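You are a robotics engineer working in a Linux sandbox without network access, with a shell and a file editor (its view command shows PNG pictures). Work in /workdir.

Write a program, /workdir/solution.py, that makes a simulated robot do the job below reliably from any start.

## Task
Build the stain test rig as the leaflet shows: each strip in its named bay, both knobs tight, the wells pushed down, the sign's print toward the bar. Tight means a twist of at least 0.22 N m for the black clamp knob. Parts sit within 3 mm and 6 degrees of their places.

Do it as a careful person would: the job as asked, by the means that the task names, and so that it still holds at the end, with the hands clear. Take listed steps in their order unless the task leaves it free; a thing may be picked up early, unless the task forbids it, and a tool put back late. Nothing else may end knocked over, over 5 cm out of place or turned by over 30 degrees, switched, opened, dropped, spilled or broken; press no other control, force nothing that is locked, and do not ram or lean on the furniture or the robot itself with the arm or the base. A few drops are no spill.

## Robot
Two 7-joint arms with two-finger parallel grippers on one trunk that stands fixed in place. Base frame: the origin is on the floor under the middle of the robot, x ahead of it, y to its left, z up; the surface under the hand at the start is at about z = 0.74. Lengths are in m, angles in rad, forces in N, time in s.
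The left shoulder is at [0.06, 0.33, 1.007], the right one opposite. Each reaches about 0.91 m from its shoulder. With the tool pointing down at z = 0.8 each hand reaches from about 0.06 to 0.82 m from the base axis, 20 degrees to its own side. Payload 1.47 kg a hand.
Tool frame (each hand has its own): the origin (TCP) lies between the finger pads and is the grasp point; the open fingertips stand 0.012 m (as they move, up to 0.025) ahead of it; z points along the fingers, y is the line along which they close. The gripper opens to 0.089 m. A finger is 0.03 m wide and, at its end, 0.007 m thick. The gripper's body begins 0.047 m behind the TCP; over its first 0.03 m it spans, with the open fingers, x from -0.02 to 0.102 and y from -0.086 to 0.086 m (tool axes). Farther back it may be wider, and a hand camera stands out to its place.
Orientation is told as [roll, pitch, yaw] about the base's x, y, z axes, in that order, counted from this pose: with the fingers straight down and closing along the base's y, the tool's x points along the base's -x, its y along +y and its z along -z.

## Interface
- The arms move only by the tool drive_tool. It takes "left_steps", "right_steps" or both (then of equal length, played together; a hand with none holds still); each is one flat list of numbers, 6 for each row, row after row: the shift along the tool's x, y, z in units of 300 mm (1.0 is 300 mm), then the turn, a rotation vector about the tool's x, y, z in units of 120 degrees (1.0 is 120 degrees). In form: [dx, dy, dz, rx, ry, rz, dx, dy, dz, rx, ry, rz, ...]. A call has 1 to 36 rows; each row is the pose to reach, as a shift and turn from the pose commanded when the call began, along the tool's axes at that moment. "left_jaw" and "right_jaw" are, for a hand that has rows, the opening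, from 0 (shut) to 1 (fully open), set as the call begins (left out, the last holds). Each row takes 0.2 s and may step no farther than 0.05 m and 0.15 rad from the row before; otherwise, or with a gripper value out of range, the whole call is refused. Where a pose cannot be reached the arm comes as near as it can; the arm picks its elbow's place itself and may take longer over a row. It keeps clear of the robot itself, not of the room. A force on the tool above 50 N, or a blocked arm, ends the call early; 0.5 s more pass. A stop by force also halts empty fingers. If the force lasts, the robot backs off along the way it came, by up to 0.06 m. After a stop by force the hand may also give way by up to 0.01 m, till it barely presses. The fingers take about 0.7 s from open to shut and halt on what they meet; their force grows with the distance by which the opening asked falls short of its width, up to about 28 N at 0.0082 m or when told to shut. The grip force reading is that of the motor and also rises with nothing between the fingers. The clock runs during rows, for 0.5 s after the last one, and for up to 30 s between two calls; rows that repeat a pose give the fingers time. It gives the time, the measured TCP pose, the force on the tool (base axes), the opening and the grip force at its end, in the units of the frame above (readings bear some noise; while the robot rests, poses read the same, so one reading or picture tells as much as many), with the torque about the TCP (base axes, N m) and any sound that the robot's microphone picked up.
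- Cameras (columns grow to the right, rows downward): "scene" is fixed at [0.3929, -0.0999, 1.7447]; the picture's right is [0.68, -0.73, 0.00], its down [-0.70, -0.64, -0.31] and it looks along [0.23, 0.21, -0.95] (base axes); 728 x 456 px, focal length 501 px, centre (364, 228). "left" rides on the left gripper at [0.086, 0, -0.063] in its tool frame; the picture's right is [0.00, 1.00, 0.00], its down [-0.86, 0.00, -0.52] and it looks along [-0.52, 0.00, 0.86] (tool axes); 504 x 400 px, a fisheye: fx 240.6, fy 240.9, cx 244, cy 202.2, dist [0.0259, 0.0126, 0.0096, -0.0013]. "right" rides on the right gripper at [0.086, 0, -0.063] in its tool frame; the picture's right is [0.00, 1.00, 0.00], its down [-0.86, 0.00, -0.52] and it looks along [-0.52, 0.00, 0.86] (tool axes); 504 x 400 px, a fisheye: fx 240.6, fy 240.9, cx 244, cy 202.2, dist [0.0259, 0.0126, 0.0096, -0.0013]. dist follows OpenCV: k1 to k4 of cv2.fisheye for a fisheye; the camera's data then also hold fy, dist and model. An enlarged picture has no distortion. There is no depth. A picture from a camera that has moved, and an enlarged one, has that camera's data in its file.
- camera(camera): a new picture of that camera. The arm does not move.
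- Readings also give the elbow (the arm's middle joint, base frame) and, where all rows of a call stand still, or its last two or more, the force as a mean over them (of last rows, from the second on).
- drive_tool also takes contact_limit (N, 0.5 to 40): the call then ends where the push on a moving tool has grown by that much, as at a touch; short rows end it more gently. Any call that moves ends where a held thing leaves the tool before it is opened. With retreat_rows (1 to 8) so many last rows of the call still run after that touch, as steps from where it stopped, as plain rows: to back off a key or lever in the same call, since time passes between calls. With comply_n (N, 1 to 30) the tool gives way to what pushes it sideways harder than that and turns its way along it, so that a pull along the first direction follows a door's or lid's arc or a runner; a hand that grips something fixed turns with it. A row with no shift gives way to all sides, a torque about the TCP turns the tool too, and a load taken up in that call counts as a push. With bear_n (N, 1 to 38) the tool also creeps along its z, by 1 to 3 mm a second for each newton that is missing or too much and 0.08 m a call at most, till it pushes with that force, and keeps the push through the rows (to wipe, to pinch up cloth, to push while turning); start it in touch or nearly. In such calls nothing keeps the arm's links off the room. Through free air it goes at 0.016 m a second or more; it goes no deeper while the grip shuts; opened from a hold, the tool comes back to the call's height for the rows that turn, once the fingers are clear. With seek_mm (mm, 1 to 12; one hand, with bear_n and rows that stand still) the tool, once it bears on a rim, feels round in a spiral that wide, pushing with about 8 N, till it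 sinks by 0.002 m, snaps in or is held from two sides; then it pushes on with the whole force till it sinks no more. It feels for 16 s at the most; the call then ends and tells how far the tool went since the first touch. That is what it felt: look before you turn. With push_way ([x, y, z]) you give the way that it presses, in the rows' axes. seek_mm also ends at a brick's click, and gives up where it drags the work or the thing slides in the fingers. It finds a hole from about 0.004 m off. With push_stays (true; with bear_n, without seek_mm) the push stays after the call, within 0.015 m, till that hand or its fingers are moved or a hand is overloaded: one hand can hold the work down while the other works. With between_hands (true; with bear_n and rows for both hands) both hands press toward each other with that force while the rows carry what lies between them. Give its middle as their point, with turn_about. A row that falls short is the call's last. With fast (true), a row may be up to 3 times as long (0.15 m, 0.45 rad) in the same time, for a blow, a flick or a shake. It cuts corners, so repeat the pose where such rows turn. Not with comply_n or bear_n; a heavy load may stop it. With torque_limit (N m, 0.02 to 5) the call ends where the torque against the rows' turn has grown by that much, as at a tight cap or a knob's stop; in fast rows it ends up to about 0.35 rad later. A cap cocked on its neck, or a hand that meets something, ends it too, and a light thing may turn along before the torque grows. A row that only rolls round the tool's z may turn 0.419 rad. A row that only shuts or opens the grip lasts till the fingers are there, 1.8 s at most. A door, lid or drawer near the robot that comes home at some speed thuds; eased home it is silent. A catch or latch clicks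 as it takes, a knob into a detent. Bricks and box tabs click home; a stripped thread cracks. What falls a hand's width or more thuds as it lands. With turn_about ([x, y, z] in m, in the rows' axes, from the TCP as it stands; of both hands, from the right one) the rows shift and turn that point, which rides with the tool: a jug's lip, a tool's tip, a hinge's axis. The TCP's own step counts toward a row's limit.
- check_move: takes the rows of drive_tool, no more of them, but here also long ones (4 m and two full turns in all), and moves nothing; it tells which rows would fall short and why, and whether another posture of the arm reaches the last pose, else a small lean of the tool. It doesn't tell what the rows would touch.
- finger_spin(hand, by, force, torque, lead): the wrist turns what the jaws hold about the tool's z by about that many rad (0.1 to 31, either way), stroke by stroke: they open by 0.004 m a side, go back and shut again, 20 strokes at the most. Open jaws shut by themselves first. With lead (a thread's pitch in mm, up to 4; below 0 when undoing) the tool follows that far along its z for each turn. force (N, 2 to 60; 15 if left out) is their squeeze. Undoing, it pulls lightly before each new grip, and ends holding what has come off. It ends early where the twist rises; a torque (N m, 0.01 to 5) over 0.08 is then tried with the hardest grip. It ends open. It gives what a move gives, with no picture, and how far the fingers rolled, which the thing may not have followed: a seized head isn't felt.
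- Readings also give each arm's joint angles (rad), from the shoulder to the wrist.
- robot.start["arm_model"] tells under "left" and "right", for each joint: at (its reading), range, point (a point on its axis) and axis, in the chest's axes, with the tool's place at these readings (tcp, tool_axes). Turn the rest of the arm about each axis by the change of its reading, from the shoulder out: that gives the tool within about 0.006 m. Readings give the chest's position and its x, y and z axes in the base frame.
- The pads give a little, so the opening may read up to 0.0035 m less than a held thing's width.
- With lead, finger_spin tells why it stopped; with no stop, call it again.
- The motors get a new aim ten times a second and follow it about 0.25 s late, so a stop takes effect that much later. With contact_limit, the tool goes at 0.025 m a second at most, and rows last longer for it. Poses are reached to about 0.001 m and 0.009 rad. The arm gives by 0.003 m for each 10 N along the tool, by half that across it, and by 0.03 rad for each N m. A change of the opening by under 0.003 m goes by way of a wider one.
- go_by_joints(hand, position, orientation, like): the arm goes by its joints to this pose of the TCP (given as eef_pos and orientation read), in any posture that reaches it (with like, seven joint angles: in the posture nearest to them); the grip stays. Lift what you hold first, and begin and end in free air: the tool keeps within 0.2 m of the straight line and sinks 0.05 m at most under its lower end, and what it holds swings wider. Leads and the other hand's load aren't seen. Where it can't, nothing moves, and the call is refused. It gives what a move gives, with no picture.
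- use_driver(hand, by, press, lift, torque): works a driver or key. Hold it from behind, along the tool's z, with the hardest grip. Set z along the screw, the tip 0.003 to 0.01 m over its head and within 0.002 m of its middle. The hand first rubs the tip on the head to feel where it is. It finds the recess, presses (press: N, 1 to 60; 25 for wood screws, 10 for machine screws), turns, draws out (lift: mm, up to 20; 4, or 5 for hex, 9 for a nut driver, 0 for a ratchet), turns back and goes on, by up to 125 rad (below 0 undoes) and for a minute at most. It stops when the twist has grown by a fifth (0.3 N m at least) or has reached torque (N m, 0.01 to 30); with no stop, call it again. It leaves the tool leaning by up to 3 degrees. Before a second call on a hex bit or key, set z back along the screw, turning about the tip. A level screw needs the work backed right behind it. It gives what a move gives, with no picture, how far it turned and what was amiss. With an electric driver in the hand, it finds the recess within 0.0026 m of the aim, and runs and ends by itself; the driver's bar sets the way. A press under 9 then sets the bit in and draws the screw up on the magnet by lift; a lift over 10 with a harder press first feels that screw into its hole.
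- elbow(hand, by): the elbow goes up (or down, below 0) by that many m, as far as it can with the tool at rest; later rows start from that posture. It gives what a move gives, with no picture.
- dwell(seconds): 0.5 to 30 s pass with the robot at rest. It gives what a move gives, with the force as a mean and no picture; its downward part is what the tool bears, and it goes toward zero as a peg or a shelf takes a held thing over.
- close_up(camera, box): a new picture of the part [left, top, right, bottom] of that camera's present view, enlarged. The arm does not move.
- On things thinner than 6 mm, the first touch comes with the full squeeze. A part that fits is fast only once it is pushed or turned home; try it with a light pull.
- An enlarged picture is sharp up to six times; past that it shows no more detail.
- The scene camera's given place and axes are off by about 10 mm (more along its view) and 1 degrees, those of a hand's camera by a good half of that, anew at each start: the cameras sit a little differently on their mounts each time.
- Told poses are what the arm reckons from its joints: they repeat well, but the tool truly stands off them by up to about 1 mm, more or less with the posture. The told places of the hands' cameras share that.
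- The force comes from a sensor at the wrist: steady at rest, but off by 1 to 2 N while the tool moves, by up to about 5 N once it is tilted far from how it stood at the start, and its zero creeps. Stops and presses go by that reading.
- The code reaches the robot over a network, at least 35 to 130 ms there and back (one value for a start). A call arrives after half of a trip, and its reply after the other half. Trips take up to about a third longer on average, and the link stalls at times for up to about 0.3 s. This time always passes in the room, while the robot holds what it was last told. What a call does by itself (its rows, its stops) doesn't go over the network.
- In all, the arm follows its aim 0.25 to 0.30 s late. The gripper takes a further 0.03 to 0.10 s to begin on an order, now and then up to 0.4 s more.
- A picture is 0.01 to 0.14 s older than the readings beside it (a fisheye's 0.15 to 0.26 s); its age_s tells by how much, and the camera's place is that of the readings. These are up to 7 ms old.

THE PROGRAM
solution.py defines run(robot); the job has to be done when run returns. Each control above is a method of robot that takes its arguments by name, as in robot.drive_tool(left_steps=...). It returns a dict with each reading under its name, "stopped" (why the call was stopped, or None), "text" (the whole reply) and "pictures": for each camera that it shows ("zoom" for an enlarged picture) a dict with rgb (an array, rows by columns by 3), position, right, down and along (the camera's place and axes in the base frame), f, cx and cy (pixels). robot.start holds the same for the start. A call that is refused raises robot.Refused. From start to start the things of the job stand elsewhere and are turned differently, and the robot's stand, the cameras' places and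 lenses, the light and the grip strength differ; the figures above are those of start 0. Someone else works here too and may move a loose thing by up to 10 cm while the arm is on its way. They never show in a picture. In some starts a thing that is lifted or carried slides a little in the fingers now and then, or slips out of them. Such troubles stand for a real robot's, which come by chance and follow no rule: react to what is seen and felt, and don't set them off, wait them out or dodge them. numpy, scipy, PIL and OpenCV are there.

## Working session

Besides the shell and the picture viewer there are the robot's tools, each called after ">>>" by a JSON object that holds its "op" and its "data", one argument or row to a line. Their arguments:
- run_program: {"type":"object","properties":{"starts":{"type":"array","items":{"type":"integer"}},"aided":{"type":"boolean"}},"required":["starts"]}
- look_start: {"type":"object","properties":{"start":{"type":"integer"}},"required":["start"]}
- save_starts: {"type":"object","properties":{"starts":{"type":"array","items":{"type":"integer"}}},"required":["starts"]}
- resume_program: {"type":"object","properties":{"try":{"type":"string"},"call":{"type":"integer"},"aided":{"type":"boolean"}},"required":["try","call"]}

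Start 0 reads:
clock: 0.0
left_eef_pos: [0.4237, 0.3252, 1.068]
left_orientation: [-0.002, -0.002, 0.0]
left_wrist_force: [0.0, 0.0, 0.0]
left_wrist_torque: [0.0, 0.0, 0.0]
left_grip_width: 0.0887
left_grip_force: 0.0
left_joint angles: [-0.955, -0.574, 0.728, 2.119, 0.372, 1.478, 2.793]
left_elbow: [0.016, 0.2069, 1.274]
right_eef_pos: [0.4539, -0.0881, 0.9823]
right_orientation: [0.0, 0.0, 0.0]
right_wrist_force: [0.0, 0.0, 0.0]
right_wrist_torque: [0.0, 0.0, 0.0]
right_grip_width: 0.0887
right_grip_force: 0.1
right_joint angles: [0.447, -0.033, 0.103, 2.035, 0.003, 1.141, -2.595]
right_elbow: [0.096, -0.307, 1.3021]
chest position: [-0.0, -0.0, 1.0069]
chest axes: [[1.0, 0.0004, 0.0], [-0.0004, 1.0, 0.0], [0.0, 0.0, 1.0]]
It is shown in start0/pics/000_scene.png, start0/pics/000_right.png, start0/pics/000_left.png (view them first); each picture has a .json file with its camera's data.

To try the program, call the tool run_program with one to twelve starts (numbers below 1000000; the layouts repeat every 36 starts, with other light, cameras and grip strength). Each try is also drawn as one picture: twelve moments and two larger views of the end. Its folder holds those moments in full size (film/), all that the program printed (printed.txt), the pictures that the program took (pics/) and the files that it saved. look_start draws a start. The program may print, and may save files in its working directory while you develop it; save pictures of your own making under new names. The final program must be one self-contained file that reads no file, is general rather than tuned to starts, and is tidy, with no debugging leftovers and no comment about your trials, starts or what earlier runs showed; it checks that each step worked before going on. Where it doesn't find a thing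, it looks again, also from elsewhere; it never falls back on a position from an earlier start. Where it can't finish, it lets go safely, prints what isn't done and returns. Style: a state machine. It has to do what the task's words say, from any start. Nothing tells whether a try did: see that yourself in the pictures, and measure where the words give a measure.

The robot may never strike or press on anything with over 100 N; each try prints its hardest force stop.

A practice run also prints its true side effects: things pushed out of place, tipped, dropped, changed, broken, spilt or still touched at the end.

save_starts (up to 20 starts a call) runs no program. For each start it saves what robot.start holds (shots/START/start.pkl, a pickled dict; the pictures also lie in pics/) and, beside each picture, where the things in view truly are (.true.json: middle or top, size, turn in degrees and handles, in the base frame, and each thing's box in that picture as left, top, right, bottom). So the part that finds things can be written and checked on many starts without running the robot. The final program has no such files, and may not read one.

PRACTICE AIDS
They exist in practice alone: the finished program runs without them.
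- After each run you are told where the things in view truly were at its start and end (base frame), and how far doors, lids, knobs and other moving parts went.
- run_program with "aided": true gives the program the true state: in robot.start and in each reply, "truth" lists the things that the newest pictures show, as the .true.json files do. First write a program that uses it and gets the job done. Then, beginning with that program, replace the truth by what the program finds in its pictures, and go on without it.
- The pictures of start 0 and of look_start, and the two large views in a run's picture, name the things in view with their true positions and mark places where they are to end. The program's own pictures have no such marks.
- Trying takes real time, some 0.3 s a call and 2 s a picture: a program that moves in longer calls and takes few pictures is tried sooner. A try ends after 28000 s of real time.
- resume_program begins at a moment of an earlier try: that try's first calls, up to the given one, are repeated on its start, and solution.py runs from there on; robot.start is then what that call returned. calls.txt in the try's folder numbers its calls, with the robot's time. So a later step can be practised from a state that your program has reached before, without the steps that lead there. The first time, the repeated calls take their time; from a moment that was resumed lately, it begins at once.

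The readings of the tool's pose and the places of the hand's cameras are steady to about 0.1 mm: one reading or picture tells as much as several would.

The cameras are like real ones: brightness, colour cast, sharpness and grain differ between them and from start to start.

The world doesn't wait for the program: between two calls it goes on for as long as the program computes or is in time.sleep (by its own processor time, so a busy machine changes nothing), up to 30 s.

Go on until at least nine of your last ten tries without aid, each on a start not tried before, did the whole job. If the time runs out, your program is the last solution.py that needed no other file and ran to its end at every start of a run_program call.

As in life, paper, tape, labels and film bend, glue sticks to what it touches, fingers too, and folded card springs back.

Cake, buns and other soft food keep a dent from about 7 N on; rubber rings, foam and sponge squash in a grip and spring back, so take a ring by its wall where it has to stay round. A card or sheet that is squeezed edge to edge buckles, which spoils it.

```bash
cd /workdir; ls -laR . | head -50; cat start0/pics/*.json; nproc; free -g; python3 -c "import cv2, numpy, scipy; print(cv2.__version__, numpy.__version__, scipy.__version__)"; pip list 2>/dev/null
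```

```text
.:
total 16
drwxr-xr-x  4 agent agent 4096 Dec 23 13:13 .
drwxr-xr-x 22 root  root  4096 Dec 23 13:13 ..
drwxr-xr-x  2 agent agent 4096 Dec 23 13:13 pics
drwxr-xr-x  3 agent agent 4096 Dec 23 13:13 start0

./pics:
total 8
drwxr-xr-x 2 agent agent 4096 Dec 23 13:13 .
drwxr-xr-x 4 agent agent 4096 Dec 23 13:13 ..

./start0:
total 12
drwxr-xr-x 3 agent agent 4096 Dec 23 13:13 .
drwxr-xr-x 4 agent agent 4096 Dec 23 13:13 ..
drwxr-xr-x 2 agent agent 4096 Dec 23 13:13 pics

./start0/pics:
total 1132
drwxr-xr-x 2 agent agent   4096 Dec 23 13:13 .
drwxr-xr-x 3 agent agent   4096 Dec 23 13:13 ..
-rw-r--r-- 1 agent agent    270 Jan  1  1970 000_left.json
-rw-r--r-- 1 agent agent 286331 Jan  1  1970 000_left.png
-rw-r--r-- 1 agent agent    274 Jan  1  1970 000_right.json
-rw-r--r-- 1 agent agent 314137 Jan  1  1970 000_right.png
-rw-r--r-- 1 agent agent    199 Jan  1  1970 000_scene.json
-rw-r--r-- 1 agent agent 535102 Jan  1  1970 000_scene.png
{"position": [0.3376, 0.326, 1.1319], "right": [-0.0006, 1.0, -0.0027], "down": [0.8551, 0.002, 0.5184], "along": [0.5184, -0.002, -0.8551], "f": 240.6, "cx": 244.0, "cy": 202.2, "fy": 240.9, "dist": [0.0259, 0.0126, 0.0096, -0.0013], "model": "fisheye", "age_s": 0.251}{"position": [0.3682, -0.0886, 1.0453], "right": [-0.0008, 1.0, -0.0014], "down": [0.8561, 0.0014, 0.5168], "along": [0.5168, -0.0008, -0.8561], "f": 240.6, "cx": 244.0, "cy": 202.2, "fy": 240.9, "dist": [0.0259, 0.0126, 0.0096, -0.0013], "model": "fisheye", "age_s": 0.229}{"position": [0.3929, -0.0999, 1.7447], "right": [0.6783, -0.7348, 0.0], "down": [-0.6983, -0.6446, -0.3114], "along": [0.2288, 0.2112, -0.9503], "f": 500.9, "cx": 364.0, "cy": 228.0, "age_s": 0.033}2
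               total        used        free      shared  buff/cache   available
Mem:               3           0           3           0           0           3
Swap:              0           0           0
4.12.0 2.3.5 1.16.1
```

View /workdir/start0/pics/000_scene.png

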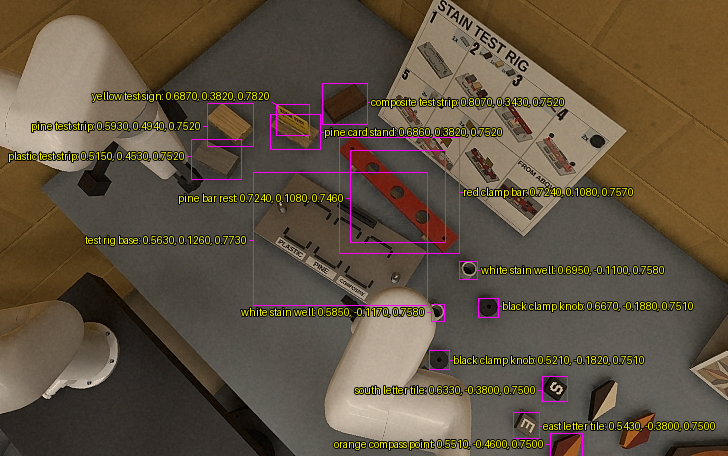

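View /workdir/start0/pics/000_right.png

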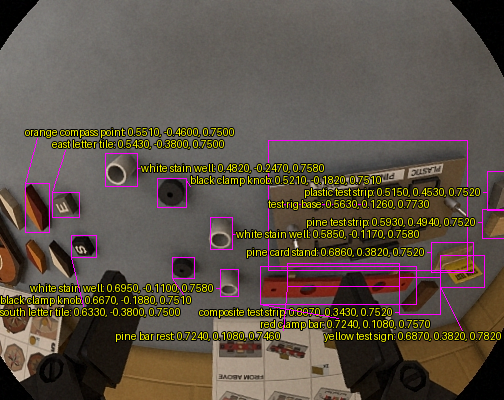

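View /workdir/start0/pics/000_left.png

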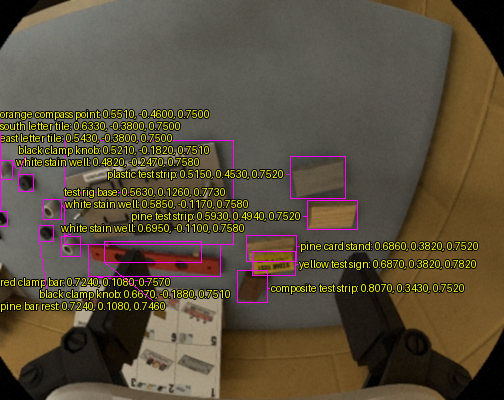

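>>> {"op": "save_starts", "data": {
  "starts": [0,1,2,3,4,5,6,7,8,9,10,11,12,13,14,15,16,17,18,19]
}}

```text
shots/0: start.pkl, pics/000_scene.true.json, pics/000_right.true.json, pics/000_left.true.json
shots/1: start.pkl, pics/000_scene.true.json, pics/000_right.true.json, pics/000_left.true.json
shots/2: start.pkl, pics/000_scene.true.json, pics/000_right.true.json, pics/000_left.true.json
shots/3: start.pkl, pics/000_scene.true.json, pics/000_right.true.json, pics/000_left.true.json
shots/4: start.pkl, pics/000_scene.true.json, pics/000_right.true.json, pics/000_left.true.json
shots/5: start.pkl, pics/000_scene.true.json, pics/000_right.true.json, pics/000_left.true.json
shots/6: start.pkl, pics/000_scene.true.json, pics/000_right.true.json, pics/000_left.true.json
shots/7: start.pkl, pics/000_scene.true.json, pics/000_right.true.json, pics/000_left.true.json
shots/8: start.pkl, pics/000_scene.true.json, pics/000_right.true.json, pics/000_left.true.json
shots/9: start.pkl, pics/000_scene.true.json, pics/000_right.true.json, pics/000_left.true.json
shots/10: start.pkl, pics/000_scene.true.json, pics/000_right.true.json, pics/000_left.true.json
shots/11: start.pkl, pics/000_scene.true.json, pics/000_right.true.json, pics/000_left.true.json
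shots/12: start.pkl, pics/000_scene.true.json, pics/000_right.true.json, pics/000_left.true.json
shots/13: start.pkl, pics/000_scene.true.json, pics/000_right.true.json, pics/000_left.true.json
shots/14: start.pkl, pics/000_scene.true.json, pics/000_right.true.json, pics/000_left.true.json
shots/15: start.pkl, pics/000_scene.true.json, pics/000_right.true.json, pics/000_left.true.json
shots/16: start.pkl, pics/000_scene.true.json, pics/000_right.true.json, pics/000_left.true.json
shots/17: start.pkl, pics/000_scene.true.json, pics/000_right.true.json, pics/000_left.true.json
shots/18: start.pkl, pics/000_scene.true.json, pics/000_right.true.json, pics/000_left.true.json
shots/19: start.pkl, pics/000_scene.true.json, pics/000_right.true.json, pics/000_left.true.json
```

```bash
cd /workdir; ls -R shots | head -30; ls pics | head; 
```

```text
shots:
0
1
10
11
12
13
14
15
16
17
18
19
2
3
4
5
6
7
8
9

shots/0:
pics
start.pkl

shots/0/pics:
000_left.json
000_left.png
000_left.true.json
```

```bash
cd /workdir; cat shots/0/pics/000_scene.true.json | python3 -c "
import json,sys
d=json.load(sys.stdin)
print(type(d))
for t in (d if isinstance(d,list) else d.items()): print(t)
"; python3 -c "
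import pickle
d=pickle.load(open('shots/0/start.pkl','rb'))
for k,v in d.items():
    if k!='pictures': print(k, v)
for k,v in d['pictures'].items(): print(k,{a:(b if a!='rgb' else b.shape) for a,b in v.items()})
"
```

```text
<class 'dict'>
('time_s', 0.0)
('things', [{'name': 'test rig base', 'centre': [0.563, 0.126, 0.773], 'size': [0.33, 0.16, 0.066], 'yaw': -80.0, 'tilt': 0, 'foot_top_z': [0.74, 0.806], 'box': [253, 172, 427, 305]}, {'name': 'plastic test strip', 'centre': [0.515, 0.453, 0.752], 'size': [0.05, 0.09, 0.025], 'yaw': -165.0, 'tilt': 0, 'foot_top_z': [0.74, 0.765], 'box': [191, 139, 241, 179]}, {'name': 'pine test strip', 'centre': [0.593, 0.494, 0.752], 'size': [0.05, 0.09, 0.025], 'yaw': 3.0, 'tilt': 0, 'foot_top_z': [0.74, 0.765], 'box': [207, 103, 253, 146]}, {'name': 'composite test strip', 'centre': [0.807, 0.343, 0.752], 'size': [0.05, 0.09, 0.025], 'yaw': -103.0, 'tilt': 0, 'foot_top_z': [0.74, 0.765], 'box': [322, 83, 367, 124]}, {'name': 'red clamp bar', 'centre': [0.724, 0.108, 0.757], 'size': [0.32, 0.046, 0.01], 'yaw': -94.0, 'tilt': 0, 'foot_top_z': [0.752, 0.762], 'box': [339, 137, 459, 253]}, {'name': 'white stain well', 'centre': [0.482, -0.247, 0.758], 'size': [0.03, 0.03, 0.036], 'yaw': 34.0, 'tilt': 0, 'foot_top_z': [0.74, 0.776]}, {'name': 'white stain well', 'centre': [0.695, -0.11, 0.758], 'size': [0.03, 0.03, 0.036], 'yaw': -8.0, 'tilt': 0, 'foot_top_z': [0.74, 0.776], 'box': [459, 261, 477, 279]}, {'name': 'white stain well', 'centre': [0.585, -0.117, 0.758], 'size': [0.03, 0.03, 0.036], 'yaw': 66.0, 'tilt': 0, 'foot_top_z': [0.74, 0.776], 'box': [431, 304, 444, 321]}, {'name': 'yellow test sign', 'centre': [0.687, 0.382, 0.782], 'size': [0.08, 0.003, 0.06], 'yaw': -80.0, 'tilt': 2, 'foot_top_z': [0.752, 0.812], 'box': [276, 104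, 309, 135]}, {'name': 'black clamp knob', 'centre': [0.521, -0.182, 0.751], 'size': [0.036, 0.036, 0.022], 'yaw': -88.0, 'tilt': 0, 'foot_top_z': [0.74, 0.762], 'box': [429, 350, 449, 369]}, {'name': 'black clamp knob', 'centre': [0.667, -0.188, 0.751], 'size': [0.036, 0.036, 0.022], 'yaw': -144.0, 'tilt': 0, 'foot_top_z': [0.74, 0.762], 'box': [478, 298, 498, 317]}, {'name': 'east letter tile', 'centre': [0.543, -0.38, 0.75], 'size': [0.032, 0.032, 0.02], 'yaw': -170.0, 'tilt': 0, 'foot_top_z': [0.74, 0.76], 'box': [513, 412, 539, 438]}, {'name': 'pine bar rest', 'centre': [0.724, 0.108, 0.746], 'size': [0.232, 0.06, 0.012], 'yaw': -94.0, 'tilt': 0, 'foot_top_z': [0.74, 0.752], 'box': [350, 150, 445, 242]}, {'name': 'south letter tile', 'centre': [0.633, -0.38, 0.75], 'size': [0.032, 0.032, 0.02], 'yaw': 5.0, 'tilt': 0, 'foot_top_z': [0.74, 0.76], 'box': [542, 376, 567, 401]}, {'name': 'pine card stand', 'centre': [0.686, 0.382, 0.752], 'size': [0.1, 0.05, 0.024], 'yaw': -80.0, 'tilt': 0, 'foot_top_z': [0.74, 0.764], 'box': [270, 114, 320, 149]}, {'name': 'orange compass point', 'centre': [0.551, -0.46, 0.75], 'size': [0.042, 0.089, 0.02], 'yaw': 86.0, 'tilt': 0, 'foot_top_z': [0.74, 0.76], 'box': [550, 433, 582, 456]}])
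stopped None
text clock: 0.0
left_eef_pos: [0.4237, 0.3252, 1.068]
left_orientation: [-0.002, -0.002, 0.0]
left_wrist_force: [0.0, 0.0, 0.0]
left_wrist_torque: [0.0, 0.0, 0.0]
left_grip_width: 0.0887
left_grip_force: 0.0
left_joint angles: [-0.955, -0.574, 0.728, 2.119, 0.372, 1.478, 2.793]
left_elbow: [0.016, 0.2069, 1.274]
right_eef_pos: [0.4539, -0.0881, 0.9823]
right_orientation: [0.0, 0.0, 0.0]
right_wrist_force: [0.0, 0.0, 0.0]
right_wrist_torque: [0.0, 0.0, 0.0]
right_grip_width: 0.0887
right_grip_force: 0.1
right_joint angles: [0.447, -0.033, 0.103, 2.035, 0.003, 1.141, -2.595]
right_elbow: [0.096, -0.307, 1.3021]
chest position: [-0.0, -0.0, 1.0069]
chest axes: [[1.0, 0.0004, 0.0], [-0.0004, 1.0, 0.0], [0.0, 0.0, 1.0]]
clock 0.0
left_eef_pos [0.4237, 0.3252, 1.068]
left_orientation [-0.002, -0.002, 0.0]
left_wrist_force [0.0, 0.0, 0.0]
left_wrist_torque [0.0, 0.0, 0.0]
left_grip_width 0.0887
left_grip_force 0.0
left_joint angles [-0.955, -0.574, 0.728, 2.119, 0.372, 1.478, 2.793]
left_elbow [0.016, 0.2069, 1.274]
right_eef_pos [0.4539, -0.0881, 0.9823]
right_orientation [0.0, 0.0, 0.0]
right_wrist_force [0.0, 0.0, 0.0]
right_wrist_torque [0.0, 0.0, 0.0]
right_grip_width 0.0887
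right_grip_force 0.1
right_joint angles [0.447, -0.033, 0.103, 2.035, 0.003, 1.141, -2.595]
right_elbow [0.096, -0.307, 1.3021]
chest position [-0.0, -0.0, 1.0069]
chest axes [[1.0, 0.0004, 0.0], [-0.0004, 1.0, 0.0], [0.0, 0.0, 1.0]]
arm_model {'left': {'at': [-0.95487, -0.57369, 0.7271, 2.1197, 0.37263, 1.47742, 2.79253], 'range': [[-3.05433, 3.05433], [-2.02458, 2.05949], [-3.05433, 3.05433], [-0.05236, 3.15905], [-3.05433, 3.05433], [-1.65806, 3.10669], [-3.05433, 3.05433]], 'point': [[0.06, 0.33, 0.0], [0.06, 0.33, 0.0], [-0.0319, 0.2002, 0.2461], [0.0157, 0.2069, 0.2674], [0.352, 0.2994, 0.3077], [0.352, 0.2994, 0.3077], [0.4236, 0.3253, 0.2108]], 'axis': [[0.0, 0.0, -1.0], [-0.8163, 0.5776, 0.0], [0.3135, 0.443, -0.8399], [-0.2873, 0.8873, 0.3608], [-0.9357, -0.3405, 0.0923], [-0.3421, 0.9397, -0.0018], [-0.0014, 0.0014, 1.0]], 'slides': [False, False, False, False, False, False, False], 'tcp': [0.4238, 0.3251, 0.061], 'tool_axes': [[-1.0, 0.0, -0.0014], [0.0, 1.0, -0.0014], [0.0014, -0.0014, -1.0]]}, 'right': {'at': [0.44663, -0.03368, 0.10228, 2.03453, 0.00419, 1.1411, -2.59461], 'range': [[-3.05433, 3.05433], [-2.02458, 2.05949], [-3.05433, 3.05433], [-0.05236, 3.15905], [-3.05433, 3.05433], [-1.65806, 3.10669], [-3.05433, 3.05433]], 'point': [[0.06, -0.33, 0.0], [0.06, -0.33, 0.0], [0.0511, -0.3343, 0.2928], [0.0959, -0.3069, 0.2946], [0.3891, -0.1278, 0.2222], [0.3891, -0.1278, 0.2222], [0.454, -0.0883, 0.1251]], 'axis': [[0.0, 0.0, 1.0], [-0.4319, 0.9019, 0.0], [-0.0304, -0.0145, 0.9994], [-0.5217, 0.8531, -0.0034], [0.7761, 0.4729, -0.4171], [-0.5202, 0.854, 0.0003], [-0.0007, 0.0, -1.0]], 'slides': [False, False, False, False, False, False, False], 'tcp': [0.4539, -0.0883, -0.0247], 'tool_axes': [[-1.0, -0.0002, 0.0007], [-0.0002, 1.0, 0.0], [-0.0007, 0.0,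 -1.0]]}}
scene {'position': array([ 0.3929, -0.0999,  1.7447]), 'right': array([ 0.6783, -0.7348,  0.    ]), 'down': array([-0.6983, -0.6446, -0.3114]), 'along': array([ 0.2288,  0.2112, -0.9503]), 'f': 500.9, 'cx': 364.0, 'cy': 228.0, 'age_s': 0.033, 'rgb': (456, 728, 3)}
right {'position': array([ 0.3682, -0.0886,  1.0453]), 'right': array([-8.0e-04,  1.0e+00, -1.4e-03]), 'down': array([0.8561, 0.0014, 0.5168]), 'along': array([ 5.168e-01, -8.000e-04, -8.561e-01]), 'f': 240.6, 'cx': 244.0, 'cy': 202.2, 'fy': 240.9, 'dist': array([ 0.0259,  0.0126,  0.0096, -0.0013]), 'model': 'fisheye', 'age_s': 0.229, 'rgb': (400, 504, 3)}
left {'position': array([0.3376, 0.326 , 1.1319]), 'right': array([-6.0e-04,  1.0e+00, -2.7e-03]), 'down': array([0.8551, 0.002 , 0.5184]), 'along': array([ 0.5184, -0.002 , -0.8551]), 'f': 240.6, 'cx': 244.0, 'cy': 202.2, 'fy': 240.9, 'dist': array([ 0.0259,  0.0126,  0.0096, -0.0013]), 'model': 'fisheye', 'age_s': 0.251, 'rgb': (400, 504, 3)}
```

>>> {"op": "save_starts", "data": {
  "starts": [20,21,22,23,24,25,26,27,28,29,30,31,32,33,34,35]
}}

```text
shots/20: start.pkl, pics/000_scene.true.json, pics/000_right.true.json, pics/000_left.true.json
shots/21: start.pkl, pics/000_scene.true.json, pics/000_right.true.json, pics/000_left.true.json
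shots/22: start.pkl, pics/000_scene.true.json, pics/000_right.true.json, pics/000_left.true.json
shots/23: start.pkl, pics/000_scene.true.json, pics/000_right.true.json, pics/000_left.true.json
shots/24: start.pkl, pics/000_scene.true.json, pics/000_right.true.json, pics/000_left.true.json
shots/25: start.pkl, pics/000_scene.true.json, pics/000_right.true.json, pics/000_left.true.json
shots/26: start.pkl, pics/000_scene.true.json, pics/000_right.true.json, pics/000_left.true.json
shots/27: start.pkl, pics/000_scene.true.json, pics/000_right.true.json, pics/000_left.true.json
shots/28: start.pkl, pics/000_scene.true.json, pics/000_right.true.json, pics/000_left.true.json
shots/29: start.pkl, pics/000_scene.true.json, pics/000_right.true.json, pics/000_left.true.json
shots/30: start.pkl, pics/000_scene.true.json, pics/000_right.true.json, pics/000_left.true.json
shots/31: start.pkl, pics/000_scene.true.json, pics/000_right.true.json, pics/000_left.true.json
shots/32: start.pkl, pics/000_scene.true.json, pics/000_right.true.json, pics/000_left.true.json
shots/33: start.pkl, pics/000_scene.true.json, pics/000_right.true.json, pics/000_left.true.json
shots/34: start.pkl, pics/000_scene.true.json, pics/000_right.true.json, pics/000_left.true.json
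shots/35: start.pkl, pics/000_scene.true.json, pics/000_right.true.json, pics/000_left.true.json
```

View /workdir/shots/0/pics/000_scene.png

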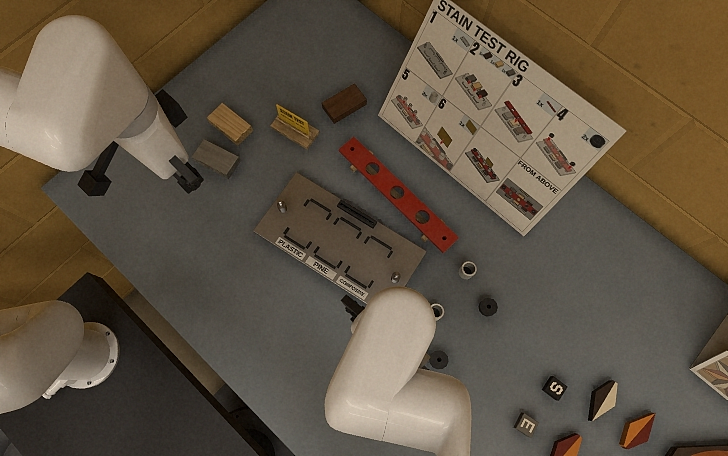

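```bash
cd /workdir; mkdir -p dev view; cat > dev/tab.py <<'E'
import json,glob,pickle,numpy as np
def things(s):
    out=[]
    for c in ('scene','left','right'):
        for t in json.load(open(f'/workdir/shots/{s}/pics/000_{c}.true.json'))['things']:
            if not any(o['name']==t['name'] and o['centre']==t['centre'] for o in out): out.append(t)
    return out
if __name__=='__main__':
  for s in range(36):
    T=things(s)
    def g(n): return ' '.join('(%.2f,%.2f,%d)'%(t['centre'][0],t['centre'][1],t['yaw']) for t in T if n in t['name'])
    def h(n): return ' '.join('(%.2f,%.2f)'%(t['centre'][0],t['centre'][1]) for t in T if n in t['name'])
    print(s,'B',g('rig base'),'bar',g('clamp bar'),'st',g('strip'),'sg',g('test sign'),'w',h('well'),'k',h('clamp knob'))
  import collections
  D=collections.defaultdict(set)
  for s in range(36):
    for t in things(s): D[t['name']].add((tuple(t['size']),tuple(t['foot_top_z'])))
  for k,v in D.items(): print(k,list(v)[:4],len(v))
E
python3 dev/tab.py
python3 -c "
from PIL import Image
for k in range(3):
    M=Image.new('RGB',(728*2,456*3))
    for i in range(6):
        M.paste(Image.open(f'shots/{1+k*6+i}/pics/000_scene.png'),(728*(i%2),456*(i//2)))
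    M.save(f'view/m{k}.png')
"
```

```text
0 B (0.56,0.13,-80) bar (0.72,0.11,-94) st (0.52,0.45,-165) (0.59,0.49,3) (0.81,0.34,-103) sg (0.69,0.38,-80) w (0.48,-0.25) (0.69,-0.11) (0.58,-0.12) k (0.52,-0.18) (0.67,-0.19)
1 B (0.60,0.04,-90) bar (0.73,0.06,-90) st (0.41,0.02,-162) (0.47,0.47,-80) (0.62,0.32,-37) sg (0.77,0.31,-93) w (0.62,-0.30) (0.67,-0.34) (0.56,-0.20) k (0.34,-0.13) (0.44,-0.08)
2 B (0.52,-0.09,-92) bar (0.74,-0.12,-85) st (0.47,0.18,139) (0.61,0.34,-76) (0.64,0.17,-94) sg (0.78,0.18,-69) w (0.75,-0.39) (0.70,-0.43) (0.51,-0.38) k (0.58,-0.47) (0.62,-0.31)
3 B (0.48,-0.08,174) bar (0.72,-0.11,-94) st (0.52,0.08,-84) (0.52,0.27,111) (0.86,0.16,127) sg (0.68,0.16,-96) w (0.54,-0.29) (0.67,-0.43) (0.57,-0.38) k (0.44,-0.48) (0.45,-0.26)
4 B (0.47,-0.01,20) bar (0.72,-0.01,-94) st (0.79,0.40,78) (0.47,0.27,173) (0.57,0.49,-163) sg (0.66,0.24,-70) w (0.63,-0.28) (0.74,-0.25) (0.50,-0.30) k (0.54,-0.37) (0.50,-0.20)
5 B (0.60,0.09,-89) bar (0.73,0.10,-90) st (0.53,0.37,-3) (0.58,0.52,-33) (0.68,0.50,-95) sg (0.71,0.38,-93) w (0.49,-0.13) (0.47,-0.03) (0.46,0.18) k (0.82,-0.13) (0.64,-0.14)
6 B (0.49,0.02,12) bar (0.74,-0.01,-90) st (0.49,0.37,174) (0.64,0.45,57) (0.47,0.20,97) sg (0.61,0.29,-84) w (0.51,-0.16) (0.74,-0.25) (0.61,-0.15) k (0.45,-0.23) (0.69,-0.40)
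7 B (0.52,-0.04,-166) bar (0.76,-0.13,-88) st (0.49,0.13,-89) (0.54,0.26,170) (0.78,0.25,-124) sg (0.67,0.21,-59) w (0.69,-0.33) (0.44,-0.21) (0.63,-0.24) k (0.67,-0.48) (0.52,-0.27)
8 B (0.61,-0.08,-91) bar (0.75,-0.02,-93) st (0.42,-0.07,122) (0.44,0.32,-39) (0.59,0.25,-67) sg (0.73,0.25,-109) w (0.46,-0.42) (0.46,-0.23) (0.68,-0.40) k (0.84,-0.35) (0.65,-0.31)
9 B (0.58,-0.04,-93) bar (0.72,0.00,-90) st (0.41,0.10,-106) (0.57,0.41,162) (0.62,0.23,-166) sg (0.72,0.25,-55) w (0.56,-0.40) (0.69,-0.35) (0.45,-0.27) k (0.73,-0.28) (0.41,-0.10)
10 B (0.61,-0.09,-89) bar (0.76,-0.13,-88) st (0.57,0.16,43) (0.64,0.33,-76) (0.78,0.18,-123) sg (0.69,0.23,-91) w (0.42,-0.19) (0.40,-0.44) (0.75,-0.33) k (0.65,-0.33) (0.59,-0.41)
11 B (0.52,0.02,2) bar (0.74,0.03,-90) st (0.50,0.20,-124) (0.59,0.45,60) (0.73,0.34,-176) sg (0.64,0.28,-100) w (0.77,-0.31) (0.61,-0.13) (0.52,-0.17) k (0.64,-0.20) (0.62,-0.37)
12 B (0.61,0.00,-87) bar (0.75,0.03,-87) st (0.45,0.06,164) (0.47,0.32,-10) (0.63,0.34,171) sg (0.76,0.31,-113) w (0.63,-0.29) (0.39,-0.37) (0.58,-0.23) k (0.46,-0.23) (0.74,-0.24)
13 B (0.60,0.01,-92) bar (0.75,0.02,-85) st (0.46,0.22,-139) (0.61,0.51,-113) (0.56,0.34,-140) sg (0.71,0.27,-66) w (0.53,-0.19) (0.72,-0.35) (0.69,-0.24) k (0.38,-0.21) (0.63,-0.25)
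14 B (0.48,-0.08,151) bar (0.75,-0.18,-91) st (0.63,0.16,-10) (0.70,0.40,-21) (0.49,0.19,156) sg (0.75,0.14,-114) w (0.60,-0.29) (0.55,-0.42) (0.69,-0.37) k (0.50,-0.28) (0.44,-0.39)
15 B (0.51,-0.13,-180) bar (0.74,-0.09,-94) st (0.49,0.10,27) (0.64,0.34,-51) (0.35,0.07,-45) sg (0.76,0.20,-102) w (0.71,-0.29) (0.87,-0.39) (0.55,-0.33) k (0.50,-0.27) (0.66,-0.40)
16 B (0.45,0.09,-16) bar (0.70,0.11,-84) st (0.57,0.40,-86) (0.61,0.30,8) (0.37,0.36,65) sg (0.71,0.41,-67) w (0.62,-0.09) (0.68,-0.23) (0.42,-0.26) k (0.52,-0.11) (0.67,-0.29)
17 B (0.51,0.10,-128) bar (0.74,0.08,-88) st (0.60,0.39,167) (0.85,0.36,62) (0.50,0.40,165) sg (0.71,0.36,-93) w (0.73,-0.14) (0.53,-0.21) (0.74,-0.25) k (0.55,-0.15) (0.63,-0.21)
18 B (0.61,0.07,-92) bar (0.75,0.08,-93) st (0.46,0.20,167) (0.66,0.52,103) (0.50,0.37,80) sg (0.62,0.35,-100) w (0.46,0.06) (0.59,-0.24) (0.35,-0.01) k (0.69,-0.23) (0.43,-0.28)
19 B (0.60,-0.05,-86) bar (0.75,-0.04,-92) st (0.56,0.20,-84) (0.64,0.39,-47) (0.42,0.25,103) sg (0.74,0.22,-98) w (0.58,-0.30) (0.56,-0.40) (0.70,-0.44) k (0.40,-0.06) (0.66,-0.27)
20 B (0.48,0.01,-169) bar (0.71,-0.04,-95) st (0.56,0.31,-99) (0.67,0.45,-41) (0.45,0.23,-101) sg (0.73,0.22,-99) w (0.59,-0.30) (0.44,-0.35) (0.83,-0.19) k (0.58,-0.24) (0.66,-0.34)
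21 B (0.60,0.03,-91) bar (0.74,0.01,-93) st (0.44,0.22,64) (0.61,0.43,-128) (0.45,0.34,175) sg (0.60,0.30,-125) w (0.75,-0.41) (0.50,-0.33) (0.52,-0.21) k (0.44,-0.01) (0.62,-0.33)
22 B (0.52,-0.09,4) bar (0.74,-0.11,-94) st (0.46,0.21,-39) (0.60,0.33,63) (0.63,0.08,54) sg (0.73,0.21,-66) w (0.66,-0.39) (0.55,-0.23) (0.61,-0.29) k (0.74,-0.38) (0.47,-0.25)
23 B (0.46,-0.10,-42) bar (0.70,-0.03,-81) st (0.52,0.14,93) (0.43,0.47,-102) (0.53,0.26,-17) sg (0.65,0.31,-72) w (0.81,-0.21) (0.69,-0.36) (0.74,-0.29) k (0.58,-0.31) (0.48,-0.33)
24 B (0.50,-0.11,91) bar (0.74,-0.05,-85) st (0.49,0.15,34) (0.48,0.40,-12) (0.80,0.28,-65) sg (0.63,0.22,-96) w (0.66,-0.41) (0.63,-0.14) (0.42,-0.33) k (0.58,-0.37) (0.68,-0.27)
25 B (0.52,-0.02,126) bar (0.74,-0.07,-86) st (0.44,0.22,-101) (0.56,0.50,8) (0.48,0.32,172) sg (0.67,0.29,-73) w (0.70,-0.27) (0.45,-0.25) (0.62,-0.26) k (0.80,-0.36) (0.70,-0.38)
26 B (0.60,-0.11,-92) bar (0.74,-0.15,-91) st (0.45,-0.05,-140) (0.65,0.34,172) (0.67,0.14,-173) sg (0.59,0.20,-89) w (0.80,-0.43) (0.60,-0.31) (0.46,-0.38) k (0.41,-0.19) (0.67,-0.37)
27 B (0.60,-0.08,-89) bar (0.74,-0.04,-86) st (0.56,0.20,87) (0.56,0.39,-137) (0.35,0.19,-112) sg (0.71,0.21,-65) w (0.40,-0.26) (0.45,-0.13) (0.60,-0.45) k (0.51,-0.38) (0.58,-0.34)
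28 B (0.51,-0.01,170) bar (0.74,-0.01,-89) st (0.53,0.17,139) (0.54,0.34,82) (0.64,0.44,89) sg (0.70,0.22,-86) w (0.58,-0.25) (0.55,-0.16) (0.74,-0.26) k (0.65,-0.28) (0.43,-0.34)
29 B (0.60,0.01,-90) bar (0.74,0.02,-91) st (0.61,0.24,-101) (0.67,0.44,-61) (0.51,0.42,78) sg (0.72,0.30,-67) w (0.66,-0.39) (0.54,-0.20) (0.45,0.00) k (0.44,-0.15) (0.37,-0.27)
30 B (0.60,0.01,-91) bar (0.75,-0.00,-89) st (0.79,0.40,124) (0.55,0.32,174) (0.38,0.18,125) sg (0.75,0.26,-103) w (0.61,-0.31) (0.74,-0.22) (0.45,0.02) k (0.56,-0.21) (0.39,-0.24)
31 B (0.43,0.02,-126) bar (0.73,0.01,-88) st (0.56,0.30,-64) (0.46,0.42,167) (0.71,0.42,-92) sg (0.71,0.28,-100) w (0.53,-0.32) (0.40,-0.34) (0.81,-0.21) k (0.66,-0.29) (0.67,-0.41)
32 B (0.59,-0.11,-90) bar (0.75,-0.19,-96) st (0.62,0.16,128) (0.67,0.30,-10) (0.48,0.21,-139) sg (0.72,0.18,-81) w (0.65,-0.35) (0.62,-0.49) (0.61,-0.42) k (0.54,-0.52) (0.45,-0.14)
33 B (0.47,0.03,-22) bar (0.73,-0.01,-97) st (0.58,0.26,-97) (0.46,0.45,169) (0.46,0.27,-68) sg (0.72,0.33,-75) w (0.60,-0.31) (0.47,-0.33) (0.63,-0.14) k (0.52,-0.26) (0.64,-0.20)
34 B (0.60,-0.11,-88) bar (0.75,-0.08,-92) st (0.41,-0.12,-173) (0.62,0.34,-90) (0.36,0.14,-134) sg (0.69,0.21,-108) w (0.63,-0.38) (0.48,-0.28) (0.77,-0.44) k (0.40,-0.22) (0.50,-0.52)
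35 B (0.46,-0.05,11) bar (0.75,0.04,-89) st (0.57,0.17,-95) (0.70,0.26,96) (0.45,0.14,-59) sg (0.58,0.28,-119) w (0.68,-0.23) (0.67,-0.29) (0.79,-0.29) k (0.60,-0.27) (0.48,-0.23)
test rig base [((0.33, 0.16, 0.066), (0.74, 0.806))] 1
plastic test strip [((0.05, 0.09, 0.025), (0.74, 0.765))] 1
pine test strip [((0.05, 0.09, 0.025), (0.74, 0.765))] 1
composite test strip [((0.05, 0.09, 0.025), (0.74, 0.765))] 1
red clamp bar [((0.32, 0.046, 0.01), (0.752, 0.762))] 1
white stain well [((0.03, 0.03, 0.036), (0.74, 0.776))] 1
yellow test sign [((0.08, 0.003, 0.06), (0.752, 0.812))] 1
black clamp knob [((0.036, 0.036, 0.022), (0.74, 0.762))] 1
east letter tile [((0.032, 0.032, 0.02), (0.74, 0.76))] 1
pine bar rest [((0.232, 0.06, 0.012), (0.74, 0.752))] 1
south letter tile [((0.032, 0.032, 0.02), (0.74, 0.76))] 1
pine card stand [((0.1, 0.05, 0.024), (0.74, 0.764))] 1
orange compass point [((0.042, 0.089, 0.02), (0.74, 0.76))] 1
leaflet [((0.42, 0.193, 0.265), (0.74, 1.005))] 1
cream compass point [((0.042, 0.089, 0.02), (0.74, 0.76))] 1
```

View /workdir/view/m0.png

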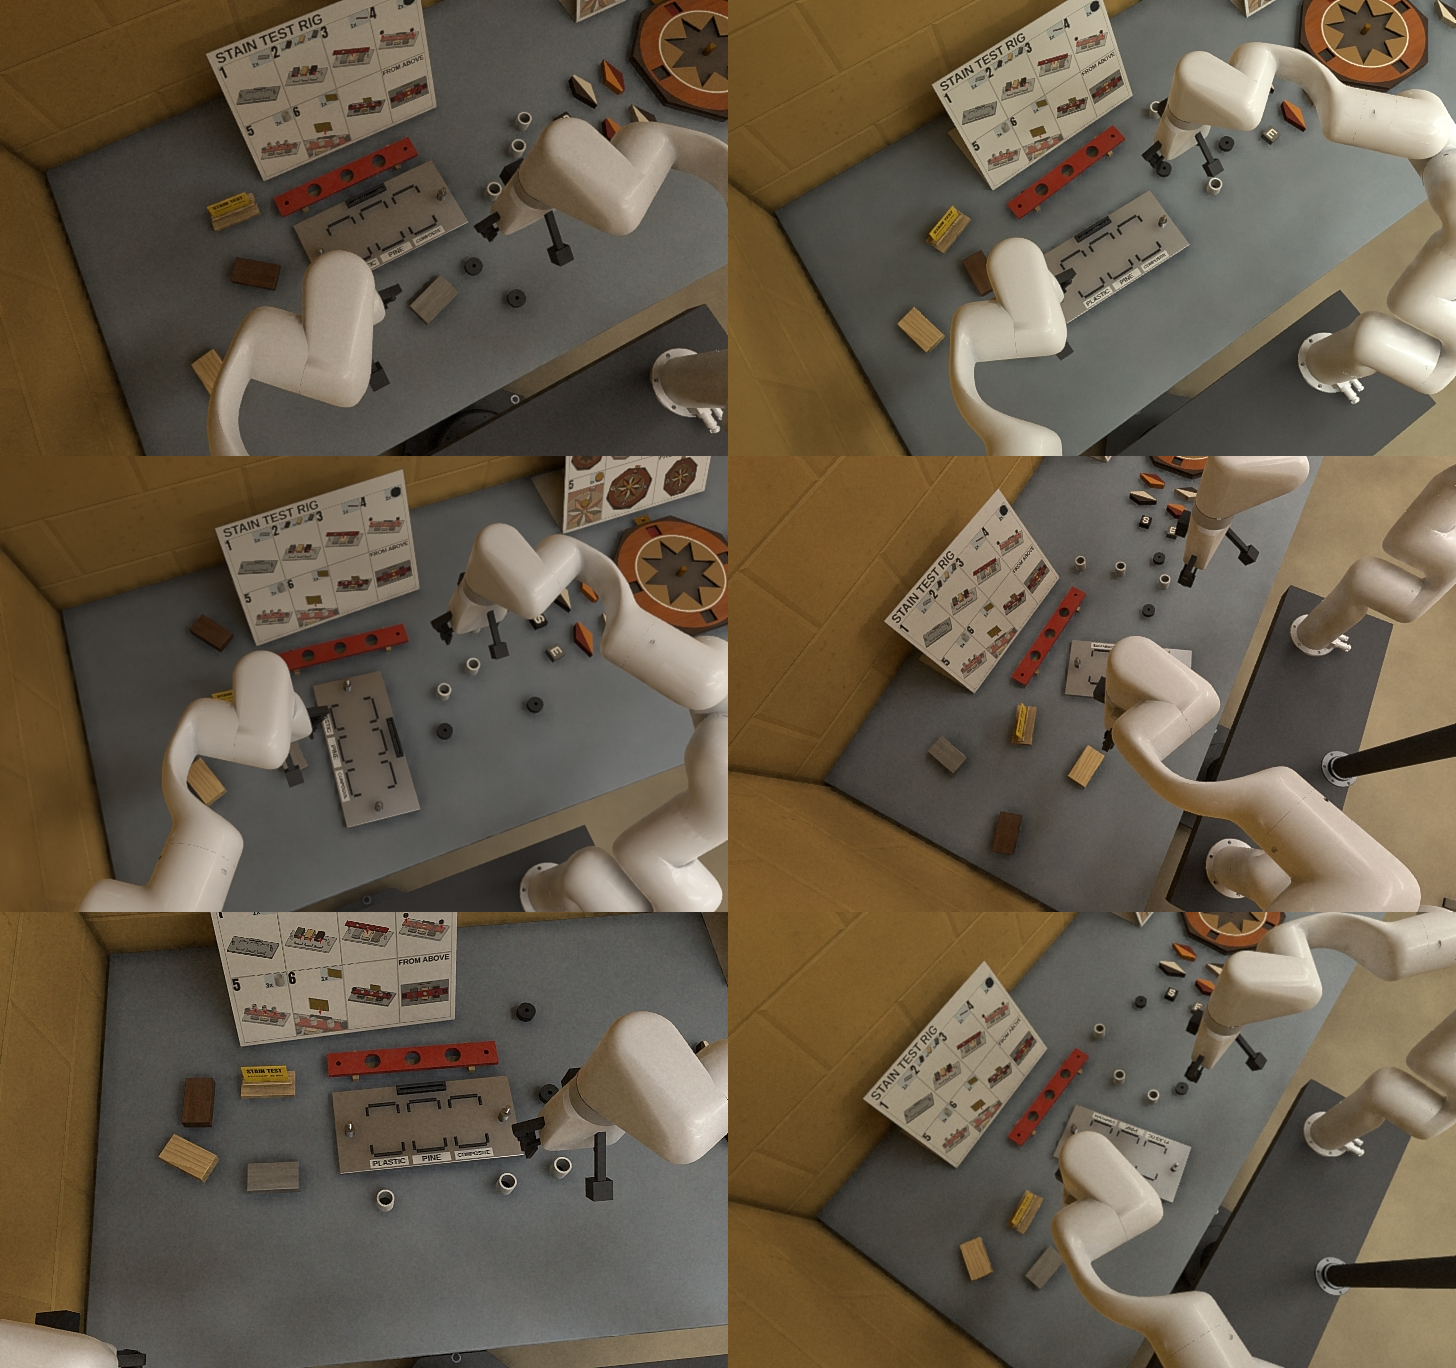

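```bash
cd /workdir; cat > solution.py <<'E'
import numpy as np, pickle
from scipy.spatial.transform import Rotation as Rot
from PIL import Image
R0=np.diag([-1.,1,-1])
def pose(r,h):
    return np.array(r[h+'_eef_pos']), Rot.from_euler('xyz',r[h+'_orientation']).as_matrix()@R0
def move(robot,r,h,p,R,**kw):
    p0,Ra=pose(r,h)
    d=Ra.T@(np.array(p)-p0); w=Rot.from_matrix(Ra.T@R).as_rotvec()
    n=int(max(np.linalg.norm(d)/0.04,np.linalg.norm(w)/0.13))+1
    rows=[]
    for i in range(1,n+1): rows+=list(d*i/n/0.3)+list(w*i/n/np.radians(120))
    return robot.drive_tool(**{h+'_steps':[float(x) for x in rows]},**kw)
def down(yaw,pitch=0): return Rot.from_euler('xyz',[0,pitch,yaw]).as_matrix()@R0
def run(robot):
    r=robot.start
    print(r.get('truth'))
    for i,b in enumerate([[205,0,445,180],[225,50,330,120],[310,10,430,90],[245,90,360,180],[335,55,445,140],[290,150,470,270],[270,130,420,220],[195,180,275,240]]):
        z=robot.close_up(camera='scene',box=b)
        print(z['text'], z.keys(), z['pictures']['zoom']['rgb'].shape)
        Image.fromarray(z['pictures']['zoom']['rgb']).save(f'z{i}.png')
    r=move(robot,r,'left',[0.45,0.4,1.05],down(0))
    print(r['text'],r.keys(),r['pictures'].keys())
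    r=move(robot,r,'right',[0.60,0.04,0.92],down(0))
    c=robot.camera(camera='right'); print(c['text'],c.get('truth'))
    z=robot.close_up(camera='right',box=[60,0,440,300]);print({k:v for k,v in z['pictures']['zoom'].items() if k!='rgb'})
    r=move(robot,r,'right',[0.56,-0.10,0.85],down(0))
    c=robot.camera(camera='right')
    z=robot.close_up(camera='right',box=[170,150,320,290])
    r=move(robot,r,'right',[0.45,-0.08,0.81],down(0))
    c=robot.camera(camera='right')
    z=robot.close_up(camera='right',box=[170,150,320,290])
    r=move(robot,r,'right',[0.57,-0.2,0.83],down(0))
    c=robot.camera(camera='right')
    z=robot.close_up(camera='right',box=[170,130,320,270])
E
```

```text
(no output)
```

>>> {"op": "run_program", "data": {
  "starts": [1],
  "aided": true
}}

```text
start 1: the program ran to its end; ended at 13 s after 21 calls; force stops 0; side effects: none; picture: runs/003_start1/film.png
truly, at the start (base frame, m): test rig base middle [0.604, 0.043, 0.773], turned -90.0 degrees; plastic test strip middle [0.415, 0.022, 0.752], turned -162.0 degrees; pine test strip middle [0.474, 0.465, 0.752], turned -80.0 degrees; composite test strip middle [0.624, 0.318, 0.752], turned -37.0 degrees; red clamp bar middle [0.731, 0.059, 0.757], turned -90.0 degrees; white stain well middle [0.621, -0.297, 0.758], turned -7.0 degrees; white stain well middle [0.671, -0.344, 0.758], turned 10.0 degrees; white stain well middle [0.559, -0.2, 0.758], turned 130.0 degrees; yellow test sign middle [0.771, 0.306, 0.782], turned -93.0 degrees; black clamp knob middle [0.342, -0.126, 0.751], turned -51.0 degrees; black clamp knob middle [0.438, -0.083, 0.751], turned -60.0 degrees; east letter tile middle [0.543, -0.43, 0.75], turned -170.0 degrees;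 pine bar rest middle [0.731, 0.059, 0.746], turned -90.0 degrees; south letter tile middle [0.633, -0.43, 0.75], turned 5.0 degrees
truly, at the end (base frame, m): test rig base middle [0.604, 0.043, 0.773], turned -90.0 degrees; plastic test strip middle [0.415, 0.022, 0.752], turned -162.0 degrees; pine test strip middle [0.474, 0.465, 0.752], turned -80.0 degrees; composite test strip middle [0.624, 0.318, 0.752], turned -37.0 degrees; red clamp bar middle [0.731, 0.059, 0.757], turned -90.0 degrees; white stain well middle [0.621, -0.297, 0.758], turned -7.0 degrees; white stain well middle [0.671, -0.344, 0.758], turned 10.0 degrees; white stain well middle [0.559, -0.2, 0.758], turned 130.0 degrees; yellow test sign middle [0.771, 0.306, 0.782], turned -93.0 degrees; black clamp knob middle [0.342, -0.126, 0.751], turned -51.0 degrees; black clamp knob middle [0.438, -0.083, 0.751], turned -60.0 degrees; east letter tile middle [0.543, -0.43, 0.75], turned -170.0 degrees; south letter tile middle [0.633, -0.43, 0.75], turned 5.0 degrees; pine bar rest middle [0.731, 0.059, 0.746], turned -90.0 degrees; orange compass point middle [0.55, -0.51, 0.75], turned 86.0 degrees; cream compass point middle [0.675, -0.51, 0.75], turned 95.0 degrees
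t_wrist_torque', 'right_grip_width', 'right_grip_force', 'right_joint angles', 'right_elbow', "left joints allow a turn about the tool's z of", 'chest position', 'chest axes', 'truth', 'pictures']) dict_keys([])
taken [{'name': 'test rig base', 'centre': [0.604, 0.043, 0.773], 'size': [0.33, 0.16, 0.066], 'yaw': -90.0, 'tilt': 0, 'foot_top_z': [0.74, 0.806]}, {'name': 'plastic test strip', 'centre': [0.415, 0.022, 0.752], 'size': [0.05, 0.09, 0.025], 'yaw': -162.0, 'tilt': 0, 'foot_top_z': [0.74, 0.765]}, {'name': 'pine test strip', 'centre': [0.474, 0.465, 0.752], 'size': [0.05, 0.09, 0.025], 'yaw': -80.0, 'tilt': 0, 'foot_top_z': [0.74, 0.765]}, {'name': 'composite test strip', 'centre': [0.624, 0.318, 0.752], 'size': [0.05, 0.09, 0.025], 'yaw': -37.0, 'tilt': 0, 'foot_top_z': [0.74, 0.765]}, {'name': 'red clamp bar', 'centre': [0.731, 0.059, 0.757], 'size': [0.32, 0.046, 0.01], 'yaw': -90.0, 'tilt': 0, 'foot_top_z': [0.752, 0.762]}, {'name': 'white stain well', 'centre': [0.621, -0.297, 0.758], 'size': [0.03, 0.03, 0.036], 'yaw': -7.0, 'tilt': 0, 'foot_top_z': [0.74, 0.776]}, {'name': 'white stain well', 'centre': [0.671, -0.344, 0.758], 'size': [0.03, 0.03, 0.036], 'yaw': 10.0, 'tilt': 0, 'foot_top_z': [0.74, 0.776]}, {'name': 'white stain well', 'centre': [0.559, -0.2, 0.758], 'size': [0.03, 0.03, 0.036], 'yaw': 130.0, 'tilt': 0, 'foot_top_z': [0.74, 0.776]}, {'name': 'yellow test sign', 'centre': [0.771, 0.306, 0.782], 'size': [0.08, 0.003, 0.06], 'yaw': -93.0, 'tilt': 2, 'foot_top_z': [0.752, 0.812]}, {'name': 'black clamp knob', 'centre': [0.342, -0.126, 0.751], 'size': [0.036, 0.036, 0.022], 'yaw': -51.0, 'tilt': 0, 'foot_top_z': [0.74, 0.762]}, {'name': 'black clamp knob', 'centre': [0.438, -0.083, 0.751], 'size': [0.036, 0.036, 0.022], 'yaw': -60.0, 'tilt': 0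, 'foot_top_z': [0.74, 0.762]}, {'name': 'pine bar rest', 'centre': [0.731, 0.059, 0.746], 'size': [0.232, 0.06, 0.012], 'yaw': -90.0, 'tilt': 0, 'foot_top_z': [0.74, 0.752]}, {'name': 'leaflet', 'centre': [0.897, 0.009, 0.873], 'size': [0.42, 0.193, 0.265], 'yaw': -91.0, 'tilt': 0, 'foot_top_z': [0.74, 1.005]}, {'name': 'pine card stand', 'centre': [0.77, 0.306, 0.752], 'size': [0.1, 0.05, 0.024], 'yaw': -93.0, 'tilt': 0, 'foot_top_z': [0.74, 0.764]}]
{'position': array([0.5139, 0.0394, 0.9842]), 'right': array([9.0e-04, 1.0e+00, 1.1e-03]), 'down': array([ 0.8561, -0.0013,  0.5168]), 'along': array([ 5.168e-01,  4.000e-04, -8.561e-01]), 'f': 193.5, 'cx': 239.3, 'cy': 335.6, 'age_s': 0.184}
```

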